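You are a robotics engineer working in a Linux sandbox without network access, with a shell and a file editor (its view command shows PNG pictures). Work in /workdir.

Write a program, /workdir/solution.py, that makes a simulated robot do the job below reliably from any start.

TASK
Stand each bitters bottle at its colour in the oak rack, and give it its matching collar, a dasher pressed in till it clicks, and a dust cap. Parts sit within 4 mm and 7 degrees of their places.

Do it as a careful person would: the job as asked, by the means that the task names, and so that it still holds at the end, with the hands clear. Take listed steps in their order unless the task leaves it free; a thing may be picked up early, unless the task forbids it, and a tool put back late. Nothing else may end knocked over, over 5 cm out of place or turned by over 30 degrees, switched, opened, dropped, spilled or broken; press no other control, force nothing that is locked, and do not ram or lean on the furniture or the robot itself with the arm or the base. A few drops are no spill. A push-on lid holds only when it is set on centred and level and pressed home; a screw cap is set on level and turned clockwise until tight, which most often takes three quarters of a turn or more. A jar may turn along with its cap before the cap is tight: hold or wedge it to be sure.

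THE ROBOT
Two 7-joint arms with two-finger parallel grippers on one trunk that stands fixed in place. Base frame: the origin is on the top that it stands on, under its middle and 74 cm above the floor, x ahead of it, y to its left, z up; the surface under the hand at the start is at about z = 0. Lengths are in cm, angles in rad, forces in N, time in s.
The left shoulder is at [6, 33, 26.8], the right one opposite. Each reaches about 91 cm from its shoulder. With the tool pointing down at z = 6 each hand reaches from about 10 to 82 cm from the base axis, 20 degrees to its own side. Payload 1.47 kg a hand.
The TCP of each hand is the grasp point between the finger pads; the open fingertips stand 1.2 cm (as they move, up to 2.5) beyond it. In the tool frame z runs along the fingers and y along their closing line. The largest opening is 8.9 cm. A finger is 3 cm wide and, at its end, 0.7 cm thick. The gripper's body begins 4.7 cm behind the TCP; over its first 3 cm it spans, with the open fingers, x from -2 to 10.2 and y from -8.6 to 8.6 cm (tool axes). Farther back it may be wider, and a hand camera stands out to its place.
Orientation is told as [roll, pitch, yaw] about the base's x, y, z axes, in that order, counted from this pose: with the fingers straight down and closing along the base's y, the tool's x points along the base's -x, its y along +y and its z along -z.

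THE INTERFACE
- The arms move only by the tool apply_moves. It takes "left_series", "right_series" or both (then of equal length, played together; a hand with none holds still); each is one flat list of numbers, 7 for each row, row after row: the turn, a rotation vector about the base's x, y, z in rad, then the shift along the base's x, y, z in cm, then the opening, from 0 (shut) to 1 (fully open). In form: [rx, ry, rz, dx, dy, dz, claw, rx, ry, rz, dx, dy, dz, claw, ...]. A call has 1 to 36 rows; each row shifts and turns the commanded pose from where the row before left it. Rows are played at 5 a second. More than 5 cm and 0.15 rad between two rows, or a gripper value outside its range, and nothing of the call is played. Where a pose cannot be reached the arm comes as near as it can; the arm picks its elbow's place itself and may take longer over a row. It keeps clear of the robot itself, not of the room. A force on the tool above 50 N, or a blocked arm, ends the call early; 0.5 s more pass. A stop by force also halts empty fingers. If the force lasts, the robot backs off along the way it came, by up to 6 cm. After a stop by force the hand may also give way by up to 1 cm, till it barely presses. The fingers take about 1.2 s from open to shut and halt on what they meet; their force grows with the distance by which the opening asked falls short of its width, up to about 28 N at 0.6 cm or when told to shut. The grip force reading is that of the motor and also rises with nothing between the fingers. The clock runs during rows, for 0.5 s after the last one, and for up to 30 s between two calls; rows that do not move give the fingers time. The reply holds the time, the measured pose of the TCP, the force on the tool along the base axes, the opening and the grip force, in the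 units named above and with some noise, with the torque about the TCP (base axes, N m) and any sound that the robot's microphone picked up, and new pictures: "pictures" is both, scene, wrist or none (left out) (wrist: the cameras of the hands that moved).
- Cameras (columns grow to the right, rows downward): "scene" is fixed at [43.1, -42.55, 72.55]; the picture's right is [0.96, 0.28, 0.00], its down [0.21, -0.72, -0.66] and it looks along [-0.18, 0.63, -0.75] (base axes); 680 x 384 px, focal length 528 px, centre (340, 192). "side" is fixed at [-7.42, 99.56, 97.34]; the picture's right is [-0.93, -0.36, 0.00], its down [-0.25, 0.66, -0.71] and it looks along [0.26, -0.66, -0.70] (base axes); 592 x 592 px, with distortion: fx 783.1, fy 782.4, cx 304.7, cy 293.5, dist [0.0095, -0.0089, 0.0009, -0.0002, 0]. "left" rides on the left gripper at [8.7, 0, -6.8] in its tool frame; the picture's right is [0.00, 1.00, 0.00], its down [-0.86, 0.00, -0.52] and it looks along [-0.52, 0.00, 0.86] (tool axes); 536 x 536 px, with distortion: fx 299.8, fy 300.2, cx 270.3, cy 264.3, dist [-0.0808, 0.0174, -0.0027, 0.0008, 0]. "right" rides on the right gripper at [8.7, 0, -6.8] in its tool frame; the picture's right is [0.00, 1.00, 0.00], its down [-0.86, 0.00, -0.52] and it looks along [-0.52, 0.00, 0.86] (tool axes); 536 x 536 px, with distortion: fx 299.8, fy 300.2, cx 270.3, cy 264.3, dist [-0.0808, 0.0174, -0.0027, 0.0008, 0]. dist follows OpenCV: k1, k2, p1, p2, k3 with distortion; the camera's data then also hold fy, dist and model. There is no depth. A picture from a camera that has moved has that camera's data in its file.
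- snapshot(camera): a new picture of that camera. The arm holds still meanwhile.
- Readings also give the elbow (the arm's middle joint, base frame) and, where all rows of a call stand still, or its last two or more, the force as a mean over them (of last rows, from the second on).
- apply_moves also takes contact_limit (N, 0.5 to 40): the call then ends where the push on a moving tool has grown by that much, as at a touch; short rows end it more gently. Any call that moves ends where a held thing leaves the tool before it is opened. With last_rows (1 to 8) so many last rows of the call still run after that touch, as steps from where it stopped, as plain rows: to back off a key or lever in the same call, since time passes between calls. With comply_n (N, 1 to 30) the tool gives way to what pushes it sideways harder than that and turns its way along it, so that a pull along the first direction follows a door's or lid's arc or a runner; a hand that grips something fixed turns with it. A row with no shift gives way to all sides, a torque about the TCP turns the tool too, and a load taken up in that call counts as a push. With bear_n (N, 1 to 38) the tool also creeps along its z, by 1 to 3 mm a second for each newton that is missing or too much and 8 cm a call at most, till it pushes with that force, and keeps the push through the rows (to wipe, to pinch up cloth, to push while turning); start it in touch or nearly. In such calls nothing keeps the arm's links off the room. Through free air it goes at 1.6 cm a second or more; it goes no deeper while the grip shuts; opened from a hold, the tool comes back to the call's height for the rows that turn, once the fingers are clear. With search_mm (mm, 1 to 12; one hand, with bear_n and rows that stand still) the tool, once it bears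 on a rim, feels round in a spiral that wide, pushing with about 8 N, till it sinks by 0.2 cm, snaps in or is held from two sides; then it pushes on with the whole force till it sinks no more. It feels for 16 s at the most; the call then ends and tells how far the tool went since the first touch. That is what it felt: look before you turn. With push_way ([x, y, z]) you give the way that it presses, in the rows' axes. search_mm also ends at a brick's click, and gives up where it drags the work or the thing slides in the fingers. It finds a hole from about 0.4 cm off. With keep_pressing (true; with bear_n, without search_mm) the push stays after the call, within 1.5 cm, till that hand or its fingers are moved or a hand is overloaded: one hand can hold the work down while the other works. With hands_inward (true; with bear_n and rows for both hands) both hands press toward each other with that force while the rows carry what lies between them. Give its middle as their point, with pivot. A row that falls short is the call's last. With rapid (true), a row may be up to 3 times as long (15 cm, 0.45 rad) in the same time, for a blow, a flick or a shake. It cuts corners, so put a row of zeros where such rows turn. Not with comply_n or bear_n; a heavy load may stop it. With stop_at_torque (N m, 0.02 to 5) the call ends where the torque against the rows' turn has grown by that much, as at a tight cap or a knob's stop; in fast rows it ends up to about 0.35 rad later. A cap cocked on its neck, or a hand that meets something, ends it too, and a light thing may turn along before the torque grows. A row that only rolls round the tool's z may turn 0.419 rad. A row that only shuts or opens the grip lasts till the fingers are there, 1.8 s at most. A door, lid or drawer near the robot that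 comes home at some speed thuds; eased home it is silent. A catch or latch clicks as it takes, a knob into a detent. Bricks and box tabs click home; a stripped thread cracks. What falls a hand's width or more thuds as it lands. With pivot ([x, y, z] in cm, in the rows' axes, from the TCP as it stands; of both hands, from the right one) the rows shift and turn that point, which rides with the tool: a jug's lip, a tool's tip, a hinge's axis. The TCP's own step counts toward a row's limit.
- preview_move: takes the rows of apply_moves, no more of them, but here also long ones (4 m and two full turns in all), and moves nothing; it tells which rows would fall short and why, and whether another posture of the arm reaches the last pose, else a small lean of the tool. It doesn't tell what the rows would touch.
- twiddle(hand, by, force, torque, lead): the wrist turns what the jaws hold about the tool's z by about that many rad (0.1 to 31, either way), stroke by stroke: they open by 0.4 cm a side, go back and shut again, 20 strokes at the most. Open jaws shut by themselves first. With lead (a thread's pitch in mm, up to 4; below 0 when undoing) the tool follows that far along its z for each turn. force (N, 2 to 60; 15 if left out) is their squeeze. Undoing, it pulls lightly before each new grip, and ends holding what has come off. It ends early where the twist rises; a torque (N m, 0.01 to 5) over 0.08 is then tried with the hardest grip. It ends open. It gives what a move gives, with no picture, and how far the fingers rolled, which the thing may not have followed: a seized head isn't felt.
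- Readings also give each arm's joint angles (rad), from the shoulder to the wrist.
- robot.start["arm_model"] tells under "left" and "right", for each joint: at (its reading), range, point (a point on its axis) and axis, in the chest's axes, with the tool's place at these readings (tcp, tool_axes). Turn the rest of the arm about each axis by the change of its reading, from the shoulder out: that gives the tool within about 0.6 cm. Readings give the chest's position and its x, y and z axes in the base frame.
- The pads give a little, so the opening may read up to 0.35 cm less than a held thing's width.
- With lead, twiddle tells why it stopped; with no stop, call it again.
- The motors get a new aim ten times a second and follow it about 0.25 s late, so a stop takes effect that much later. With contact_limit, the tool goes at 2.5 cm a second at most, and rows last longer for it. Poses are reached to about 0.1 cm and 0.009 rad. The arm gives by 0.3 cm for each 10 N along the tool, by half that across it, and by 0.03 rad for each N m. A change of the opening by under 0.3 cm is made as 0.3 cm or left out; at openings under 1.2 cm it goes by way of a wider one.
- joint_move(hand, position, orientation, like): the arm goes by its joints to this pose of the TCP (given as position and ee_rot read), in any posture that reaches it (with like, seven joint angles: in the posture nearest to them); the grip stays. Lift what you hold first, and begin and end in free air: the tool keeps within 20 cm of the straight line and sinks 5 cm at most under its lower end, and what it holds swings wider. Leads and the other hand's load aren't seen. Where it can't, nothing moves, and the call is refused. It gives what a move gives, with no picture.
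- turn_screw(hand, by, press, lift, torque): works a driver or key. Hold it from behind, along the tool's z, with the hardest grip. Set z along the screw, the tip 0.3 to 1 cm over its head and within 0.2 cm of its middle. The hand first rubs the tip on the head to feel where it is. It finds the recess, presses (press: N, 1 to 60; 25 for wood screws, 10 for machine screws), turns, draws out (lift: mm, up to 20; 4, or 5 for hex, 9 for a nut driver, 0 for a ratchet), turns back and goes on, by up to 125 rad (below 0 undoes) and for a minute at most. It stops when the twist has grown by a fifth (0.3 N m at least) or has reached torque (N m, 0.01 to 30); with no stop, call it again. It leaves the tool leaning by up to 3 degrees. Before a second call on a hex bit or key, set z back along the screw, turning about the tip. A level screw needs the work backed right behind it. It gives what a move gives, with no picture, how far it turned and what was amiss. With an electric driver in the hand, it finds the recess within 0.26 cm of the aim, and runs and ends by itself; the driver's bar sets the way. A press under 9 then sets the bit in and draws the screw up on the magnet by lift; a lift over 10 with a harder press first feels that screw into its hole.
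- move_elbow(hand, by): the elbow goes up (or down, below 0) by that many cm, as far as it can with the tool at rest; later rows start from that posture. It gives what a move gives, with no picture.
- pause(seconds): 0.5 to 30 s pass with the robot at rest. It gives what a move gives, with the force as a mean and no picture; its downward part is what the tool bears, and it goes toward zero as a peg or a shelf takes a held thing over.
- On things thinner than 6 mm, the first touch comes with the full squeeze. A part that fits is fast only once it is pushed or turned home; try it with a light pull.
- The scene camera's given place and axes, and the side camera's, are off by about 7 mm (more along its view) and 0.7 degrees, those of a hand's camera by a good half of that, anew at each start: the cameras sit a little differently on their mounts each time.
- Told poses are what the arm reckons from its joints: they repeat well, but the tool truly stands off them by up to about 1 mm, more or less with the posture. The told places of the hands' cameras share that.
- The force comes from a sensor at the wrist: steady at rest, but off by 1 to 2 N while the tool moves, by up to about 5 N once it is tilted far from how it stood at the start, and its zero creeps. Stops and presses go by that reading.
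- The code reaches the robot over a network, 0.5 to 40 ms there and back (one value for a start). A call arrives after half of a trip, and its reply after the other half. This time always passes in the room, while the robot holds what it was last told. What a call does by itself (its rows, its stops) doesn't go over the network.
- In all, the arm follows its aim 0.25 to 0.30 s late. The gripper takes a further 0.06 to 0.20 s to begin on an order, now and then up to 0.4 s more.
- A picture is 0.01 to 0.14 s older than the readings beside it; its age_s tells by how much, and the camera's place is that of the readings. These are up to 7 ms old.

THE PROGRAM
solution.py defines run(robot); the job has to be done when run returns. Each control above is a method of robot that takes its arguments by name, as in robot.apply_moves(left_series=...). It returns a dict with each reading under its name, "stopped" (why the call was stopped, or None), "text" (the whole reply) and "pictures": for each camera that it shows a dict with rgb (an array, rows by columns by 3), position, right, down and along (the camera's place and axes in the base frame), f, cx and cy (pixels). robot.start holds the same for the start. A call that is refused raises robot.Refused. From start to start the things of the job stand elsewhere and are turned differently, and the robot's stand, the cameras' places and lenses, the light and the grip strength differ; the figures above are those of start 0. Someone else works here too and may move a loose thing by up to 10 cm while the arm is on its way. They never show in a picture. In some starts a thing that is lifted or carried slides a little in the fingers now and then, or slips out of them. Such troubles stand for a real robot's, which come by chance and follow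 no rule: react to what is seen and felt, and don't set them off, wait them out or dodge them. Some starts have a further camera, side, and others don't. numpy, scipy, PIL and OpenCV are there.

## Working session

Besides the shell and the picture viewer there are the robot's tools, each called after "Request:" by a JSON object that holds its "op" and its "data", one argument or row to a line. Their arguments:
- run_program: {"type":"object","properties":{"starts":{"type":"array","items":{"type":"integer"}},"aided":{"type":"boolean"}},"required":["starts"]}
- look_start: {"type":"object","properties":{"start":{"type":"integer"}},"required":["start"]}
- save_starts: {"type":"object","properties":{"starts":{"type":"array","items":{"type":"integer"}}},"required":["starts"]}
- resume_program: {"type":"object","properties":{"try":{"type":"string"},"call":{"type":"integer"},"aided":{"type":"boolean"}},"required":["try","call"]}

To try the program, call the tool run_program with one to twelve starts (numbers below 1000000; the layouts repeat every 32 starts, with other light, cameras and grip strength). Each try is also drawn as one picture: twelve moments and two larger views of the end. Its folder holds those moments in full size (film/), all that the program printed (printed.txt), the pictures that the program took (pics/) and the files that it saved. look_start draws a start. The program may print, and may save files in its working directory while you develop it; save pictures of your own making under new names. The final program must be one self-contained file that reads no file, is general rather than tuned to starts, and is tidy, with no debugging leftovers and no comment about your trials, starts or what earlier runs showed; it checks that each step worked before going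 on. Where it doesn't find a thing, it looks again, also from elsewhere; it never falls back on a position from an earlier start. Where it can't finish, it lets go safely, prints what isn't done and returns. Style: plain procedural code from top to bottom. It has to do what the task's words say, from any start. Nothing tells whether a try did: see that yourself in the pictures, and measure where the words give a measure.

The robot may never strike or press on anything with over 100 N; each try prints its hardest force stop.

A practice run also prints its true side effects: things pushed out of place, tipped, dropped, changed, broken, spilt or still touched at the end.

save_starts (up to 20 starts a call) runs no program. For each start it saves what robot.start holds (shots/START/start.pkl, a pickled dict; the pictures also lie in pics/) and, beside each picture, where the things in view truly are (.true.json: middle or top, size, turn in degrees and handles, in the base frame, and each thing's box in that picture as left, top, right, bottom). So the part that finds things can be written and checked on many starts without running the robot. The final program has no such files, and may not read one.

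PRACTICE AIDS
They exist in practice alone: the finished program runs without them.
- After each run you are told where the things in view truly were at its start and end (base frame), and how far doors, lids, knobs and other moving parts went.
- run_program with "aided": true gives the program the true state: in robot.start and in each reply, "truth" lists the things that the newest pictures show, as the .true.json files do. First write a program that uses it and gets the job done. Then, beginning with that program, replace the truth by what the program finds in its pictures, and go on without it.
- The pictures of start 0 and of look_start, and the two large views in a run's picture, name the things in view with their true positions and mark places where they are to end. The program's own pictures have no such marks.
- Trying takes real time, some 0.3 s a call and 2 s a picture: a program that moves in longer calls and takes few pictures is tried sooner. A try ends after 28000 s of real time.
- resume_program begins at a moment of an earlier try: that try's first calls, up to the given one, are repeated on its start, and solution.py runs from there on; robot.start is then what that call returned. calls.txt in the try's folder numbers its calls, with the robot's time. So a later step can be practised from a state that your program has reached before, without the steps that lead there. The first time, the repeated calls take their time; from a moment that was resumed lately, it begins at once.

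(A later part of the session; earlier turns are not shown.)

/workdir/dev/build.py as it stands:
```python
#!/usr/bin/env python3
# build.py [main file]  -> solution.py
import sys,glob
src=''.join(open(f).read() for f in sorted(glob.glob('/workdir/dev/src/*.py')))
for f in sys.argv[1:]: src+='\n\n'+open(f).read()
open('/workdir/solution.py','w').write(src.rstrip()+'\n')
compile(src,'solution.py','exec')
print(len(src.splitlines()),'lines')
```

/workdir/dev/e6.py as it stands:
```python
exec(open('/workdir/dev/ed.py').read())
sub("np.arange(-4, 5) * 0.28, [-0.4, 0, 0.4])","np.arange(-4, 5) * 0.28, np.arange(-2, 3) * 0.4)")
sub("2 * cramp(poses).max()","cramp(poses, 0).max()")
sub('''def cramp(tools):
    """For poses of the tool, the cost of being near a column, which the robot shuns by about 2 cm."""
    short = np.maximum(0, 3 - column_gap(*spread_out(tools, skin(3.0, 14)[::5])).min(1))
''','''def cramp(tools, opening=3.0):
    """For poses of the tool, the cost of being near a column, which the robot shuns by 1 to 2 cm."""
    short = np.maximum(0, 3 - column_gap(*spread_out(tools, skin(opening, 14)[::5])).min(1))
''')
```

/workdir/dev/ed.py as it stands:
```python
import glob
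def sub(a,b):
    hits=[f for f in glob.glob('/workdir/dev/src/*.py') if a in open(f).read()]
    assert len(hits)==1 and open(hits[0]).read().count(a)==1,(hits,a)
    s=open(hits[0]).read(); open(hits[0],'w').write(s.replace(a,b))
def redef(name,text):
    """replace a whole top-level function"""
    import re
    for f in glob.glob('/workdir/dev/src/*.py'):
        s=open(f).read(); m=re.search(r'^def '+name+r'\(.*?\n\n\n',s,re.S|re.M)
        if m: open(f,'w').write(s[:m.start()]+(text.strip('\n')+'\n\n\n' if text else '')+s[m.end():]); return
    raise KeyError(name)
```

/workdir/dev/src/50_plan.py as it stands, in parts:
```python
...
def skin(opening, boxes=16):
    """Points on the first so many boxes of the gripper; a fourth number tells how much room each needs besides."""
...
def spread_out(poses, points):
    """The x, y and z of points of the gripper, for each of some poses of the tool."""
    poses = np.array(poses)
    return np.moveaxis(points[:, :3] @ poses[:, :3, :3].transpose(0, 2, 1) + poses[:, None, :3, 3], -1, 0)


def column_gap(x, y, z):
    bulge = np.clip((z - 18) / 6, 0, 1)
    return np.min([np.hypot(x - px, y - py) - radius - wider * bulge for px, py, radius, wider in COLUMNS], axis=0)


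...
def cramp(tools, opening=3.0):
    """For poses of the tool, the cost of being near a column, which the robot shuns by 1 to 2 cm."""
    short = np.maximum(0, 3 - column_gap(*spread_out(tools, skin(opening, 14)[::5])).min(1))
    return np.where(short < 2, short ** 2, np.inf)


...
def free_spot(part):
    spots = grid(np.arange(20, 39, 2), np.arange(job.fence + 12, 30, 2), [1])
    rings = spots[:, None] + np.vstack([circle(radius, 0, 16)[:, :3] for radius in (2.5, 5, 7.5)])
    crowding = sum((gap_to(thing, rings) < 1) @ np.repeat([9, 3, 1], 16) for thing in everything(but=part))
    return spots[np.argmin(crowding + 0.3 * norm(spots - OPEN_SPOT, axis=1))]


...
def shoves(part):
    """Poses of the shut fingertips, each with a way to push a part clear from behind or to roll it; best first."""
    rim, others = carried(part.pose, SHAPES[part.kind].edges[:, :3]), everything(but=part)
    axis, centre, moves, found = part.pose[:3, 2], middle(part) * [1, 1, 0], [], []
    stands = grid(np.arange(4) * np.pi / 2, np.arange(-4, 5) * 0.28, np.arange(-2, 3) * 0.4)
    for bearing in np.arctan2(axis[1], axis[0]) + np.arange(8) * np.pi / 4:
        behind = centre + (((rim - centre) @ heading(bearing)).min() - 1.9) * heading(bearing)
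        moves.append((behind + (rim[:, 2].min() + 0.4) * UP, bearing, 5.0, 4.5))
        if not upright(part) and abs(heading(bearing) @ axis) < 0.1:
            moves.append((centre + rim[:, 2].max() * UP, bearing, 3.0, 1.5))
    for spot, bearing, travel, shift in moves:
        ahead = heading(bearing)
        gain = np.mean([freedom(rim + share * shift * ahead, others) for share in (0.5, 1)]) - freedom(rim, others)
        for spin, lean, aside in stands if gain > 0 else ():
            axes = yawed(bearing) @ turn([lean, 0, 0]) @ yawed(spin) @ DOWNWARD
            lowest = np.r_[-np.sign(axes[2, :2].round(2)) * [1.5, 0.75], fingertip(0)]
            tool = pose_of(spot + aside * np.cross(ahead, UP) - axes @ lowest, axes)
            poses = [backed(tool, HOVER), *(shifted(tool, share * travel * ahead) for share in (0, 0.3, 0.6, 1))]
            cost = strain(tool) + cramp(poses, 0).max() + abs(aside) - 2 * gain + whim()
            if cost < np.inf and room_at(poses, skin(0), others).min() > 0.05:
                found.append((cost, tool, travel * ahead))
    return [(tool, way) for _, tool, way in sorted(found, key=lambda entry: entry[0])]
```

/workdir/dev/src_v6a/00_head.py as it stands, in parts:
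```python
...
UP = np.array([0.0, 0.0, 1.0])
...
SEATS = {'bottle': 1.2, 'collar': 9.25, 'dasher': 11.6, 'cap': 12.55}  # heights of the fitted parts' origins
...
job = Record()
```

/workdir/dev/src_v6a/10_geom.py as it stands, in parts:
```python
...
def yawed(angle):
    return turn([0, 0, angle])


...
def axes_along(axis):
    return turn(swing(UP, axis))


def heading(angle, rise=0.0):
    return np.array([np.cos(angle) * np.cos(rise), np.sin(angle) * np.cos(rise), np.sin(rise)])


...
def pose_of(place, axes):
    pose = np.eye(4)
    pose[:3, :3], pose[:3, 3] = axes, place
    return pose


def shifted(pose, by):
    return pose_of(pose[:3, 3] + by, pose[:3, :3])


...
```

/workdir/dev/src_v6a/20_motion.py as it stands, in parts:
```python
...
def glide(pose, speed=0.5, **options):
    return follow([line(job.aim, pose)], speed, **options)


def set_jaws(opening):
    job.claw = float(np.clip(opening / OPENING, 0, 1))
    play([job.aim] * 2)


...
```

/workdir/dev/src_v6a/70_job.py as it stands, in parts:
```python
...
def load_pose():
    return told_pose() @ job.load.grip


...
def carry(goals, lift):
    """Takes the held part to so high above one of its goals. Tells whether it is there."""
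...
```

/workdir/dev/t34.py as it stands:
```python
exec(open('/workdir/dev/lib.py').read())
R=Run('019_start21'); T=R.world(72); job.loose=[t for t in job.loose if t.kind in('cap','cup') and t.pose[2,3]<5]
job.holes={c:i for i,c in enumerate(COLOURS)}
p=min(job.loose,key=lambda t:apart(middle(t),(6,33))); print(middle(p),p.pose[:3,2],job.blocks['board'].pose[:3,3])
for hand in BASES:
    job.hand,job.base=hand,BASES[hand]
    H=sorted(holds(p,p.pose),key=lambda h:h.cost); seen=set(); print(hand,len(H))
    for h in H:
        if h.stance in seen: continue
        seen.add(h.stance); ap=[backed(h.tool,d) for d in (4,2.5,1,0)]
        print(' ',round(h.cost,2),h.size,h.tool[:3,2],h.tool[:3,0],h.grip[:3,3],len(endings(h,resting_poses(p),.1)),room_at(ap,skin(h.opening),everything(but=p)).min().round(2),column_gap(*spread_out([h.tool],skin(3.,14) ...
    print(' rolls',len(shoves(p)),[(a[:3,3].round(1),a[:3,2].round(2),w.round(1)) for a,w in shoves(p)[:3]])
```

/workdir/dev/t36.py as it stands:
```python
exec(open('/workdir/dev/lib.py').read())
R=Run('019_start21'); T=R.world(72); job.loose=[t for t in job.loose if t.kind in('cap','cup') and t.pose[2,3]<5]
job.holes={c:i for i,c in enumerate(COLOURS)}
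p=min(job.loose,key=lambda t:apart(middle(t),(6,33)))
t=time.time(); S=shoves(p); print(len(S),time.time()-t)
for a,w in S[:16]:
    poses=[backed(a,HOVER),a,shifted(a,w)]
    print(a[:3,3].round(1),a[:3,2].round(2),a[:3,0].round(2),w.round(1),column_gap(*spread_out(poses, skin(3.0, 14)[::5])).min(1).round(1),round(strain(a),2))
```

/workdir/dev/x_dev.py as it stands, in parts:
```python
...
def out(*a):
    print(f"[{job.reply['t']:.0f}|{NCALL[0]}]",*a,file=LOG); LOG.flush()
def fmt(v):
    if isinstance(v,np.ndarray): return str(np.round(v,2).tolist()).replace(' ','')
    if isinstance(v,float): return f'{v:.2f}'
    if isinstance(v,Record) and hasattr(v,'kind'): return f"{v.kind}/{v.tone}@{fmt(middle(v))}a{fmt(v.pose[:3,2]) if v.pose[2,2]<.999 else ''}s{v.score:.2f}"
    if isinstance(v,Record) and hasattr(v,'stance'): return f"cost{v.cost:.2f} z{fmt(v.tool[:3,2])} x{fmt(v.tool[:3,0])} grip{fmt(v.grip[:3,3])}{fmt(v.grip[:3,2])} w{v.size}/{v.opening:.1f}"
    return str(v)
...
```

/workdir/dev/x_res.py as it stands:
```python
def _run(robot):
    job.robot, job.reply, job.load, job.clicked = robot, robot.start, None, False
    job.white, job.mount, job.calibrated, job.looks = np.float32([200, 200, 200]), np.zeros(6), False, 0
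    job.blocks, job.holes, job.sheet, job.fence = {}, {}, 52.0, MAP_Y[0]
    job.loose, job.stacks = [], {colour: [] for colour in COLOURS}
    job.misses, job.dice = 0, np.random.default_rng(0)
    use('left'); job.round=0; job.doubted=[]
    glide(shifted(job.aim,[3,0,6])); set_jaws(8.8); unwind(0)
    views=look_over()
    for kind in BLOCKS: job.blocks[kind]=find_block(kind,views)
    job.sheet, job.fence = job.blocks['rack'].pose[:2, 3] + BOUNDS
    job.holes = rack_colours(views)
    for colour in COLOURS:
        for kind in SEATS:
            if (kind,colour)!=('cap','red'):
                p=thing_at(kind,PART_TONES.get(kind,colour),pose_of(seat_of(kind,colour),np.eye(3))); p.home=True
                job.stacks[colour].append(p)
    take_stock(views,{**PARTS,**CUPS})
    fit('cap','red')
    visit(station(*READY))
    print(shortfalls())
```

```bash
cd /workdir/dev && cat > e7.py <<'EOF'
exec(open('/workdir/dev/ed.py').read())
sub("np.arange(-4, 5) * 0.28, np.arange(-2, 3) * 0.4)","np.arange(-8, 9) * 0.14, np.arange(-2, 3) * 0.4)")
sub("cramp(poses, 0).max()","cramp(poses).max()")
redef('cramp','''def cramp(tools):
    """For poses of the tool, the cost of being near a column; infinite where the robot would shun it."""
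    palm = np.array([[0, 0, -3], [0, 2.7, -6], [0, -2.7, -6]])
    gaps = [column_gap(*spread_out(tools, points)).min(1) - needed
            for points, needed in ((skin(3.0, 14)[len(skin(3.0, 4))::5], 1.0), (palm, 5.7))]
    spare = np.min(gaps, axis=0)
    return np.where(spare > 0, np.maximum(0, 1.5 - spare) ** 2, np.inf)
''')
EOF
python3 e7.py && python3 t36.py; python3 t34.py | cut -c1-200; cat t26.py; python3 t26.py | cut -c1-200
```

```text
10 0.6272861957550049
[15.5 34.5  2.8] [-0.62 -0.16 -0.76] [-0.25  0.97  0.  ] [ 1.3 -4.8  0. ] [3.8 1.3 3. ] 0.6
[15.5 34.5  2.8] [-0.62 -0.16 -0.76] [ 0.25 -0.97  0.  ] [ 1.3 -4.8  0. ] [3.7 1.1 2.5] 0.6
[14.5 27.5  2.8] [-0.56  0.33 -0.76] [ 0.5   0.86 -0.  ] [2.5 4.3 0. ] [4.3 1.8 2.5] 0.58
[14.5 27.5  2.8] [-0.56  0.33 -0.76] [-0.5  -0.86  0.  ] [2.5 4.3 0. ] [4.2 1.6 2.5] 0.58
[14.2 27.7  2.8] [-0.56  0.33 -0.76] [-0.5  -0.86  0.  ] [2.5 4.3 0. ] [3.8 1.2 2.1] 0.58
[14.2 27.7  2.8] [-0.56  0.33 -0.76] [ 0.5   0.86 -0.  ] [2.5 4.3 0. ] [3.9 1.4 2.1] 0.58
[15.1 29.1  3.9] [-0.19  0.72 -0.67] [ 0.97  0.25 -0.  ] [2.9 0.8 0. ] [3.4 1.6 4.4] 1.0
[15.1 29.2  4.4] [-0.21  0.8  -0.56] [-0.14  0.54  0.83] [2.9 0.8 0. ] [3.7 1.6 4. ] 1.31
[15.1 29.1  3.9] [-0.19  0.72 -0.67] [-0.97 -0.25  0.  ] [2.9 0.8 0. ] [3.4 1.6 4.4] 1.29
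[15.  29.6  4.4] [-0.21  0.8  -0.56] [-0.14  0.54  0.83] [2.9 0.8 0. ] [3.4 1.3 3.8] 1.3
[14.564 31.121  0.91 ] [ 0.254 -0.967 -0.005] [28.996 21.493  0.   ]
left 32
  3.74 1.7 [-0.22   0.84  -0.496] [ 0.126 -0.48  -0.868] [-0.     0.     3.672] 20 -4.28 0.9
  3.88 2.2 [-0.838 -0.217 -0.5  ] [ 0.483  0.131 -0.866] [ 1.05  -1.1    2.106] 15 -4.1 0.95
  3.88 1.7 [-0.22   0.84  -0.496] [-0.126  0.48   0.868] [0.    0.    3.672] 12 0.21 0.9
  4.32 2.2 [-0.838 -0.217 -0.5  ] [-0.483 -0.131  0.866] [-1.05   1.1    2.106] 15 -0.71 0.95
  5.19 2.2 [-0.685 -0.176 -0.707] [ 0.683  0.182 -0.707] [ 1.05  -1.1    2.106] 15 -1.22 0.5
  5.63 2.2 [-0.685 -0.176 -0.707] [-0.683 -0.182  0.707] [-1.05   1.1    2.106] 15 -0.49 0.5
 rolls 10 [(array([15.5, 34.5,  2.8]), array([-0.62, -0.16, -0.76]), array([ 1.3, -4.8,  0. ])), (array([15.5, 34.5,  2.8]), array([-0.62, -0.16, -0.76]), array([ 1.3, -4.8,  0. ])), (array([14.5, 27.
right 20
  3.53 1.7 [-0.22   0.84  -0.496] [-0.126  0.48   0.868] [0.    0.    3.672] 10 0.21 0.9
  3.97 1.7 [-0.22   0.84  -0.496] [ 0.126 -0.48  -0.868] [-0.     0.     3.672] 19 -4.28 0.9
 rolls 16 [(array([14. , 27.8,  3.1]), array([-0.72,  0.42, -0.56]), array([2.5, 4.3, 0. ])), (array([14.3, 27.6,  3.1]), array([-0.72,  0.42, -0.56]), array([2.5, 4.3, 0. ])), (array([14.7, 27.4,  3.
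exec(open('/workdir/dev/lib.py').read())
for run in ('016_start60','016_start48'):
    R=Run(run); T=R.world(12); job.loose=[t for t in job.loose if t.kind in('cap','cup')]
    job.holes={c:i for i,c in enumerate(COLOURS)}
    def in_reach(ways):
        global W; W=ways; return True
    for p in sorted([t for t in job.loose if t.kind=='cap'],key=lambda t:apart(middle(t),(6,33)))[:4]:
        for goal,lift in ((seat_poses(seat_of('cap','yellow')),5.7),(resting_poses(p),2)):
            t=time.time(); h=plan_move(p,goal,lift)
            print(run,middle(p).round(1),p.pose[:3,2].round(2),round(time.time()-t,1),h and (round(h.cost,2),h.tool[:3,2].round(2),h.tool[:3,0].round(2),h.grip[:3,3].round(2),h.opening,column_gap(*spread_out([h.tool],skin(3.,14))).min().round(2),h.up.round(1)))
            if h: print('    ',[w(1)[:3,3].round(0).tolist() for w in W])
        t=time.time(); d=shoves(p); print('  drags',len(d),round(time.time()-t,1),[(a[:3,2].round(2),a[:3,0].round(2),w.round(1)) for a,w in d[:2]])
016_start60 [15.1 30.4  1.1] [0. 0. 1.] 0.8 (np.float64(1.62), array([-0.48,  0.13, -0.87]), array([ 0.84, -0.23, -0.5 ]), array([ 0.7 , -0.  ,  3.32]), 3.0999999999999996, np.float64(2.6), array([ 5.
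     [[31.0, 16.0, 30.0], [22.0, 29.0, 14.0], [18.0, 30.0, 7.0], [16.0, 30.0, 3.0], [21.0, 29.0, 14.0], [48.0, 24.0, 21.0], [48.0, 24.0, 14.0]]
016_start60 [15.1 30.4  1.1] [0. 0. 1.] 0.9 (np.float64(1.62), array([-0.48,  0.13, -0.87]), array([ 0.84, -0.23, -0.5 ]), array([ 0.7 , -0.  ,  3.32]), 3.0999999999999996, np.float64(2.6), array([ 5.
     [[31.0, 16.0, 30.0], [22.0, 29.0, 14.0], [18.0, 30.0, 7.0], [16.0, 30.0, 3.0], [21.0, 29.0, 14.0], [31.0, 9.0, 14.0], [31.0, 9.0, 1.0]]
  drags 34 0.8 [(array([-0.71, -0.43, -0.56]), array([-0.48, -0.29,  0.83]), array([ 2.6, -4.3,  0. ])), (array([-0.71, -0.43, -0.56]), array([-0.48, -0.29,  0.83]), array([ 2.6, -4.3,  0. ]))]
016_start60 [17.7 40.6  0.8] [-0.48 -0.88  0.  ] 0.9 None
016_start60 [17.7 40.6  0.8] [-0.48 -0.88  0.  ] 0.9 (np.float64(4.23), array([-0.24, -0.44, -0.86]), array([ 0.41,  0.76, -0.5 ]), array([ 2.26, -0.  ,  1.41]), 2.3, np.float64(5.1), array([ 2.8,  1.
     [[31.0, 16.0, 30.0], [20.0, 43.0, 14.0], [19.0, 42.0, 7.0], [18.0, 41.0, 3.0], [20.0, 42.0, 14.0], [30.0, 9.0, 14.0], [30.0, 9.0, 1.0]]
  drags 101 1.3 [(array([-0.39, -0.11, -0.91]), array([ 0.88,  0.26, -0.41]), array([ 1.4, -4.8,  0. ])), (array([-0.51, -0.15, -0.85]), array([ 0.81,  0.24, -0.53]), array([ 1.4, -4.8,  0. ]))]
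016_start60 [18.8 24.5  1.1] [0. 0. 1.] 1.8 (np.float64(1.13), array([-0.5 ,  0.  , -0.87]), array([ 0.87, -0.  , -0.5 ]), array([ 1.75, -0.  ,  3.02]), 3.0999999999999996, np.float64(6.46), array([ 1
     [[31.0, 16.0, 30.0], [21.0, 25.0, 14.0], [21.0, 25.0, 7.0], [19.0, 25.0, 3.0], [20.0, 24.0, 14.0], [47.0, 24.0, 22.0], [47.0, 24.0, 14.0]]
016_start60 [18.8 24.5  1.1] [0. 0. 1.] 1.8 (np.float64(1.13), array([-0.5 ,  0.  , -0.87]), array([ 0.87, -0.  , -0.5 ]), array([ 1.75, -0.  ,  3.02]), 3.0999999999999996, np.float64(6.46), array([ 1
     [[31.0, 16.0, 30.0], [21.0, 25.0, 14.0], [21.0, 25.0, 7.0], [19.0, 25.0, 3.0], [20.0, 24.0, 14.0], [30.0, 10.0, 14.0], [30.0, 10.0, 1.0]]
  drags 0 0.5 []
016_start60 [18.5 42.5  0.8] [-0.95  0.32  0.01] 1.1 None
016_start60 [18.5 42.5  0.8] [-0.95  0.32  0.01] 1.1 None
  drags 117 2.2 [(array([-0.5 ,  0.17, -0.85]), array([ 0.8 , -0.27, -0.53]), array([1. , 2.8, 0. ])), (array([-0.5 ,  0.17, -0.85]), array([-0.8 ,  0.27,  0.53]), array([1. , 2.8, 0. ]))]
016_start48 [15.4 27.4  0.8] [-0.99  0.17  0.02] 0.6 None
016_start48 [15.4 27.4  0.8] [-0.99  0.17  0.02] 0.6 None
  drags 70 1.5 [(array([-0.63,  0.11, -0.76]), array([-0.17, -0.99,  0.  ]), array([0.5, 3. , 0. ])), (array([-0.63,  0.11, -0.76]), array([ 0.17,  0.99, -0.  ]), array([0.5, 3. , 0. ]))]
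016_start48 [16.4 25.2  0.8] [ 1.   -0.04 -0.  ] 0.9 None
016_start48 [16.4 25.2  0.8] [ 1.   -0.04 -0.  ] 0.8 None
  drags 65 1.4 [(array([-0.53,  0.02, -0.85]), array([-0.04, -1.  ,  0.  ]), array([-0.1, -3. ,  0. ])), (array([-0.53,  0.02, -0.85]), array([ 0.85, -0.03, -0.53]), array([-0.1, -3. ,  0. ]))]
016_start48 [18.8 40.4  1.1] [ 0. -0.  1.] 1.3 (np.float64(1.06), array([-0.45,  0.21, -0.87]), array([ 0.79, -0.36, -0.5 ]), array([ 1.4 , -0.  ,  3.02]), 3.0999999999999996, np.float64(6.01), array(
     [[31.0, 16.0, 30.0], [22.0, 40.0, 14.0], [21.0, 39.0, 7.0], [19.0, 40.0, 3.0], [22.0, 42.0, 14.0], [46.0, 15.0, 22.0], [46.0, 15.0, 14.0]]
016_start48 [18.8 40.4  1.1] [ 0. -0.  1.] 1.3 (np.float64(1.06), array([-0.45,  0.21, -0.87]), array([ 0.79, -0.36, -0.5 ]), array([ 1.4 , -0.  ,  3.02]), 3.0999999999999996, np.float64(6.01), array(
     [[31.0, 16.0, 30.0], [22.0, 40.0, 14.0], [21.0, 39.0, 7.0], [19.0, 40.0, 3.0], [22.0, 42.0, 14.0], [32.0, -1.0, 14.0], [32.0, -1.0, 1.0]]
  drags 54 0.6 [(array([-0.52,  0.09, -0.85]), array([ 0.83, -0.15, -0.53]), array([0.9, 4.9, 0. ])), (array([ 0.43, -0.61, -0.67]), array([0.82, 0.58, 0.  ]), array([4.1, 2.9, 0. ]))]
016_start48 [17.4 19.3  2.9] [0. 0. 1.] 1.6 (np.float64(0.32), array([-0.15,  0.21, -0.97]), array([ 0.56, -0.79, -0.26]), array([ 0.36, -0.  ,  3.16]), 3.0999999999999996, np.float64(8.95), array([0.
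     [[31.0, 16.0, 30.0], [18.0, 18.0, 14.0], [18.0, 18.0, 9.0], [18.0, 19.0, 5.0], [18.0, 19.0, 14.0], [46.0, 15.0, 21.0], [46.0, 15.0, 14.0]]
016_start48 [17.4 19.3  2.9] [0. 0. 1.] 1.7 (np.float64(0.32), array([-0.15,  0.21, -0.97]), array([ 0.56, -0.79, -0.26]), array([ 0.36, -0.  ,  3.16]), 3.0999999999999996, np.float64(8.95), array([0.
     [[31.0, 16.0, 30.0], [18.0, 18.0, 14.0], [18.0, 18.0, 9.0], [18.0, 19.0, 5.0], [18.0, 19.0, 14.0], [32.0, -2.0, 14.0], [32.0, -2.0, 1.0]]
  drags 607 1.5 [(array([-0.03,  0.27, -0.96]), array([0.99, 0.1 , 0.  ]), array([-5. , -0.5,  0. ])), (array([-0.03,  0.27, -0.96]), array([ 0.1 , -0.96, -0.28]), array([-5. , -0.5,  0. ]))]
```

```bash
cd /workdir/dev && python3 build.py x_dev.py x_res.py
```

```text
1662 lines
```

Request:
{"op": "resume_program", "data": {
  "try": "019_start21",
  "call": 542,
  "aided": true
}}

```text
start 21: the program ran to its end; ended at 1102 s after 114 calls; force stops 0; side effects: none; picture: runs/022_start21/film.png
truly, at the start (base frame, cm): oak bitters rack middle [44.5, 13.0, 1.7], turned -90.0 degrees; red bitters bottle middle [25.4, -5.9, 5.2], turned -18.0 degrees; red collar middle [34.5, 15.5, 2.5], turned -90.0 degrees; black dust cap middle [19.5, 36.5, 1.1], turned -85.0 degrees; orange bitters bottle middle [34.7, -9.3, 5.2], turned 38.0 degrees; orange collar middle [39.8, 35.5, 0.7], turned -124.0 degrees; black dust cap middle [19.3, 29.7, 1.1], turned 79.0 degrees; yellow bitters bottle middle [20.6, 3.0, 5.2], turned -91.0 degrees; yellow collar middle [34.5, 9.5, 2.5], turned -90.0 degrees; black dust cap middle [16.4, 24.1, 1.1], turned 75.0 degrees; green bitters bottle middle [11.6, 6.7, 5.2], turned -64.0 degrees; green collar middle [34.5,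 21.5, 2.5], turned -90.0 degrees; black dust cap middle [22.8, 13.4, 2.9], turned -156.0 degrees; purple bitters bottle middle [33.6, -1.3, 5.2], turned -87.0 degrees; purple collar middle [36.1, 27.5, 2.5], turned 13.0 degrees; black dust cap middle [23.5, 9.5, 2.9], turned -90.0 degrees
truly, at the end (base frame, cm): oak bitters rack middle [44.5, 13.0, 1.7], turned -90.0 degrees; red bitters bottle middle [45.5, 26.1, 6.4], turned 41.0 degrees; red collar middle [45.5, 26.2, 9.9], turned -62.0 degrees; black dust cap middle [45.5, 12.9, 13.7], turned -115.0 degrees; orange bitters bottle middle [45.5, 19.6, 6.4], turned 83.0 degrees; orange collar middle [45.5, 19.5, 9.9], turned -154.0 degrees; black dust cap middle [45.4, -0.3, 13.7], turned 80.0 degrees; yellow bitters bottle middle [45.5, 12.9, 6.4], turned -61.0 degrees; yellow collar middle [45.6, 12.9, 9.9], turned -75.0 degrees; black dust cap middle [45.4, 26.2, 13.7], turned 38.0 degrees; green bitters bottle middle [45.4, 6.4, 6.4], turned -63.0 degrees; green collar middle [45.5, 6.3, 9.9], turned -104.0 degrees; black dust cap middle [45.5, 6.3, 13.7], turned -141.0 degrees; purple bitters bottle middle [45.4, -0.3, 6.4], turned -72.0 degrees; purple collar middle [45.5, -0.3, 9.9], turned -18.0 degrees; black dust cap middle [45.5, 19.5, 13.7], turned -60.0 degrees
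[]
```

```bash
cd /workdir/dev && cut -c1-190 ../runs/022_start21/trace.txt | head -70
```

```text
[914|5]   jm [ 0.  -0.7  0.4  2.4  0.3  1.4 -0.3]
[955|35] try kind=cap colour=red attempt=0 part=cap/black@[14.53,31.11,0.85]a[0.25,-0.97,0.0]s0.75
[969|39]   preview ["row 6 (row 6: the arm would meet the robot's body; short by 0.6 cm and 0.0 rad; no clear posture reaches the last pose from here; it does with the t
[978|45] examine views10-13 13s True cap/black@[14.51,31.12,0.86]a[0.27,-0.96,0.02]s0.77
[978|45] way votes=2.00
[978|46]   preview ["row 12 (row 12: the arm would meet the robot's body; short by 3.6 cm and 0.0 rad; no clear posture reaches the last pose from here)"]
[978|46] plan hold=None
[978|47]   preview ["row 12 (row 12: the arm would meet the robot's body; short by 3.6 cm and 0.0 rad; no clear posture reaches the last pose from here)"]
[981|49]   preview ["row 9 (row 9: the arm would meet the robot's body; short by 0.5 cm and 0.0 rad; another posture of the arm reaches the last pose)"]
[981|50]   preview ["row 6 (row 6: the arm would meet the robot's body; short by 0.5 cm and 0.0 rad; another posture of the arm reaches the last pose)"]
[987|52] nudge at=[14.51,27.48,2.74] z=[-0.56,0.32,-0.76] x=[-0.49,-0.87,0.0] way=[2.47,4.35,0.0]
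[999|58] loosen views13-13 15s [14.51,31.12,0.86]
[1004|61]   jm [ 1.  -0.7 -0.3  2.4 -0.2  1.4  0.2]
[1022|73] look_for views13-17 16s wanted {('cup', 'copper'): 1} odd: cap/black@[16.26,34.89,0.85]a[0.9,-0.44,0.01]s0.79
[1022|73] try kind=cap colour=red attempt=1 part=cap/black@[16.26,34.89,0.85]a[0.9,-0.44,0.01]s0.79
[1040|82] examine views17-20 12s True cap/black@[16.25,34.92,0.84]a[0.9,-0.45,0.0]s0.78
[1040|82] way votes=2.00
[1040|84] plan hold=cost2.77 z[-0.63,0.31,-0.71] x[-0.63,0.32,0.71] grip[0.29,0.0,3.45][-0.71,0.0,-0.71] w1.7/3.1
[1049|87] last target=cap/black@[16.25,34.92,0.84]a[0.9,-0.45,0.0]s0.67 d=[0.0,0.0,0.0] r=[0.0,0.0,0.0]
[1060|93] pick views20-21 13s True cap/black@[16.24,34.91,0.84]a[0.9,-0.45,-0.0]s0.78 w1.65
[1065|95] carry views21-21 6s True z[0.27,-0.65,-0.71] x[-0.27,0.65,-0.71]
[1066|96] grip held=cap/black@[45.35,26.18,19.13]as0.53 d=[0.12,0.0,0.12] r=[0.0,-0.0,-0.0]
[1066|96] seat target=dasher/cork@[45.44,26.09,12.38]as0.58 d=[0.07,-0.07,0.04] r=[-0.0,0.0,0.0]
[1073|100] probe kind=cap number=0 height=0.22 touched=True
[1076|103] sits target=cap/black@[45.43,26.16,13.71]as0.42 d=[0.06,0.01,0.06] r=[-0.0,0.0,0.0]
[1096|112] sits target=cap/black@[45.4,26.16,13.75]as0.61 d=[0.03,0.01,0.1] r=[0.0,-0.0,0.0]
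[1102|114] end 150 {'red': 4, 'orange': 4, 'yellow': 4, 'green': 4, 'purple': 4}
```

```bash
cd /workdir/dev && cp -r src src_v6 && cat > x_tip.py <<'EOF'
DONE=[]
_pick=pick
def pick(hold):
    r=_pick(hold)
    if r and hold.part.kind=='bottle' and hold.part.tone in('purple','yellow') and hold.part.tone not in DONE:
        DONE.append(hold.part.tone)
        if hold.part.tone=='purple':
            spot=free_spot(hold.part)
            goals=[(0,pose_of([spot[0],spot[1],1.4],axes_along(heading(b,1.0))@yawed(s))) for b in (1.0,2.5,4.0) for s in np.arange(12)*np.pi/6]
            carry(goals,0.5)
        else:
            glide(shifted(job.aim,-0.4*hold.up))
        set_jaws(8); out('DROPPED',fmt(load_pose()[:3,3]))
        glide(shifted(job.aim,5*UP))
    return r
SEATS_ALL=dict(SEATS)
_fit=fit
def fit(kind,colour):
    if kind=='bottle': _fit(kind,colour)
def check_stock(): pass
class Stop(Exception): pass
def inspect(): raise Stop()
EOF
python3 build.py x_dev.py x_tip.py
```

```text
1663 lines
```

Request:
{"op": "run_program", "data": {
  "starts": [3,21,9],
  "aided": true
}}

```text
start 3: the program ran to its end; ended at 564 s after 290 calls; force stops 0; side effects: none; picture: runs/023_start3/film.png
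truly, at the start (base frame, cm): oak bitters rack middle [45.6, 14.2, 1.7], turned -93.0 degrees; red bitters bottle middle [32.3, -5.1, 5.2], turned 170.0 degrees; red collar middle [35.1, 14.8, 2.5], turned -169.0 degrees; black dust cap middle [27.2, 37.4, 1.1], turned 135.0 degrees; orange bitters bottle middle [43.2, -8.2, 5.2], turned -150.0 degrees; orange collar middle [34.5, 33.5, 2.5], turned -90.0 degrees; black dust cap middle [25.6, 27.7, 2.9], turned -177.0 degrees; yellow bitters bottle middle [25.2, 0.6, 5.2], turned -89.0 degrees; yellow collar middle [38.7, 9.6, 0.7], turned -90.0 degrees; black dust cap middle [16.1, 19.8, 1.1], turned 142.0 degrees; green bitters bottle middle [15.1, -6.6, 5.2], turned -164.0 degrees; green collar middle [34.5, 21.5, 2.5], turned -90.0 degrees; black dust cap middle [14.9, 15.1, 1.1], turned -168.0 degrees; purple bitters bottle middle [35.1, 2.3, 5.2], turned -105.0 degrees; purple collar middle [36.0, 27.1, 2.5], turned -167.0 degrees; black dust cap middle [18.7, 9.6, 1.1], turned 159.0 degrees
truly, at the end (base frame, cm): oak bitters rack middle [45.5, 14.2, 1.7], turned -93.0 degrees; red bitters bottle middle [47.2, 27.3, 6.4], turned -145.0 degrees; red collar middle [35.1, 14.8, 2.5], turned -169.0 degrees; black dust cap middle [27.2, 37.4, 1.1], turned 135.0 degrees; orange bitters bottle middle [46.7, 20.8, 6.4], turned -120.0 degrees; orange collar middle [34.5, 33.5, 2.5], turned -90.0 degrees; black dust cap middle [25.6, 27.7, 2.9], turned -177.0 degrees; yellow bitters bottle middle [6.7, 0.7, 1.9], turned -166.0 degrees; yellow collar middle [38.7, 9.6, 0.7], turned -90.0 degrees; black dust cap middle [16.1, 19.8, 1.1], turned 142.0 degrees; green bitters bottle middle [46.0, 7.6, 6.4], turned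 -119.0 degrees; green collar middle [34.5, 21.5, 2.5], turned -90.0 degrees; black dust cap middle [14.9, 15.1, 1.1], turned -168.0 degrees; purple bitters bottle middle [45.7, 1.0, 6.4], turned -8.0 degrees; purple collar middle [36.0, 27.1, 2.5], turned -167.0 degrees; black dust cap middle [19.1, 10.0, 1.1], turned 153.0 degrees
Traceback (most recent call last):
  File "solution.py", line 1636, in run
    try: _run(Spy(robot))
         ~~~~^^^^^^^^^^^^
  File "solution.py", line 1575, in run
    inspect()
    ~~~~~~~^^
  File "solution.py", line 1663, in inspect
    def inspect(): raise Stop()
                   ^^^^^^^^^^^^
<run_path>.Stop

start 21: the program ran to its end; ended at 992 s after 499 calls; force stops 0; side effects: none; picture: runs/023_start21/film.png
truly, at the start (base frame, cm): oak bitters rack middle [44.5, 13.0, 1.7], turned -90.0 degrees; red bitters bottle middle [25.4, -5.9, 5.2], turned -18.0 degrees; red collar middle [34.5, 15.5, 2.5], turned -90.0 degrees; black dust cap middle [19.5, 36.5, 1.1], turned -85.0 degrees; orange bitters bottle middle [34.7, -9.3, 5.2], turned 38.0 degrees; orange collar middle [39.8, 35.5, 0.7], turned -124.0 degrees; black dust cap middle [19.3, 29.7, 1.1], turned 79.0 degrees; yellow bitters bottle middle [20.6, 3.0, 5.2], turned -91.0 degrees; yellow collar middle [34.5, 9.5, 2.5], turned -90.0 degrees; black dust cap middle [16.4, 24.1, 1.1], turned 75.0 degrees; green bitters bottle middle [11.6, 6.7, 5.2], turned -64.0 degrees; green collar middle [34.5, 21.5, 2.5], turned -90.0 degrees; black dust cap middle [22.8, 13.4, 2.9], turned -156.0 degrees; purple bitters bottle middle [33.6, -1.3, 5.2], turned -87.0 degrees; purple collar middle [36.1, 27.5, 2.5], turned 13.0 degrees; black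 dust cap middle [23.5, 9.5, 2.9], turned -90.0 degrees
truly, at the end (base frame, cm): oak bitters rack middle [44.5, 13.0, 1.7], turned -90.0 degrees; red bitters bottle middle [23.0, -10.7, 2.0], turned -28.0 degrees; red collar middle [34.5, 15.5, 2.5], turned -90.0 degrees; black dust cap middle [19.5, 36.5, 1.1], turned -85.0 degrees; orange bitters bottle middle [45.4, 19.6, 6.4], turned 82.0 degrees; orange collar middle [39.8, 35.5, 0.7], turned -124.0 degrees; black dust cap middle [19.3, 29.7, 1.1], turned 79.0 degrees; yellow bitters bottle middle [45.4, 13.1, 6.4], turned -57.0 degrees; yellow collar middle [34.5, 9.5, 2.5], turned -90.0 degrees; black dust cap middle [16.4, 24.1, 1.1], turned 75.0 degrees; green bitters bottle middle [45.3, 6.4, 6.4], turned -18.0 degrees; green collar middle [34.5, 21.5, 2.5], turned -90.0 degrees; black dust cap middle [22.8, 13.4, 2.9], turned -156.0 degrees; purple bitters bottle middle [45.5, -0.2, 6.4], turned -173.0 degrees; purple collar middle [36.1, 27.5, 2.5], turned 13.0 degrees; black dust cap middle [23.5, 9.5, 2.9], turned -90.0 degrees
Traceback (most recent call last):
  File "solution.py", line 1636, in run
    try: _run(Spy(robot))
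         ~~~~^^^^^^^^^^^^
  File "solution.py", line 1575, in run
    inspect()
    ~~~~~~~^^
  File "solution.py", line 1663, in inspect
    def inspect(): raise Stop()
                   ^^^^^^^^^^^^
<run_path>.Stop

start 9: the program ran to its end; ended at 576 s after 295 calls; force stops 0; side effects: none; picture: runs/023_start9/film.png
truly, at the start (base frame, cm): oak bitters rack middle [45.8, 11.7, 1.7], turned -88.0 degrees; red bitters bottle middle [32.2, -6.3, 5.2], turned -53.0 degrees; red collar middle [36.3, 14.8, 2.5], turned -163.0 degrees; black dust cap middle [19.7, 34.5, 1.1], turned -136.0 degrees; orange bitters bottle middle [42.0, -9.4, 5.2], turned -92.0 degrees; orange collar middle [34.5, 33.5, 2.5], turned -90.0 degrees; black dust cap middle [16.7, 30.9, 1.1], turned -156.0 degrees; yellow bitters bottle middle [24.2, -4.8, 5.2], turned -100.0 degrees; yellow collar middle [37.6, 5.8, 1.4], turned -130.0 degrees; black dust cap middle [19.6, 22.3, 1.1], turned -23.0 degrees; green bitters bottle middle [11.8, -3.1, 5.2], turned -93.0 degrees; green collar middle [37.7, 19.1, 1.5], turned -64.0 degrees; black dust cap middle [17.4, 13.0, 1.1], turned 108.0 degrees; purple bitters bottle middle [33.9, 1.2, 5.2], turned -91.0 degrees; purple collar middle [34.5, 27.5, 2.5], turned -90.0 degrees; black dust cap middle [14.6, 4.9, 1.1], turned 77.0 degrees
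truly, at the end (base frame, cm): oak bitters rack middle [45.8, 11.7, 1.7], turned -88.0 degrees; red bitters bottle middle [46.2, 24.9, 6.4], turned -7.0 degrees; red collar middle [38.4, 8.8, 0.7], turned -49.0 degrees; black dust cap middle [19.7, 34.5, 1.1], turned -136.0 degrees; orange bitters bottle middle [46.4, 18.4, 6.4], turned -61.0 degrees; orange collar middle [34.5, 33.5, 2.5], turned -90.0 degrees; black dust cap middle [16.7, 30.9, 1.1], turned -156.0 degrees; yellow bitters bottle middle [46.8, 11.8, 6.4], turned -70.0 degrees; yellow collar middle [17.1, -21.0, 1.5], turned -129.0 degrees; black dust cap middle [19.6, 22.3, 1.1], turned -23.0 degrees; green bitters bottle middle [46.9, 5.1, 6.4], turned -77.0 degrees; green collar middle [37.8, 19.2, 1.5], turned -67.0 degrees; black dust cap middle [17.4, 13.0, 1.1], turned 108.0 degrees; purple bitters bottle middle [47.1, -1.5, 6.4], turned -18.0 degrees; purple collar middle [34.5, 27.5, 2.5], turned -90.0 degrees; black dust cap middle [14.6, 4.9, 1.1], turned 77.0 degrees
Traceback (most recent call last):
  File "solution.py", line 1636, in run
    try: _run(Spy(robot))
         ~~~~^^^^^^^^^^^^
  File "solution.py", line 1575, in run
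    inspect()
    ~~~~~~~^^
  File "solution.py", line 1663, in inspect
    def inspect(): raise Stop()
                   ^^^^^^^^^^^^
<run_path>.Stop
```

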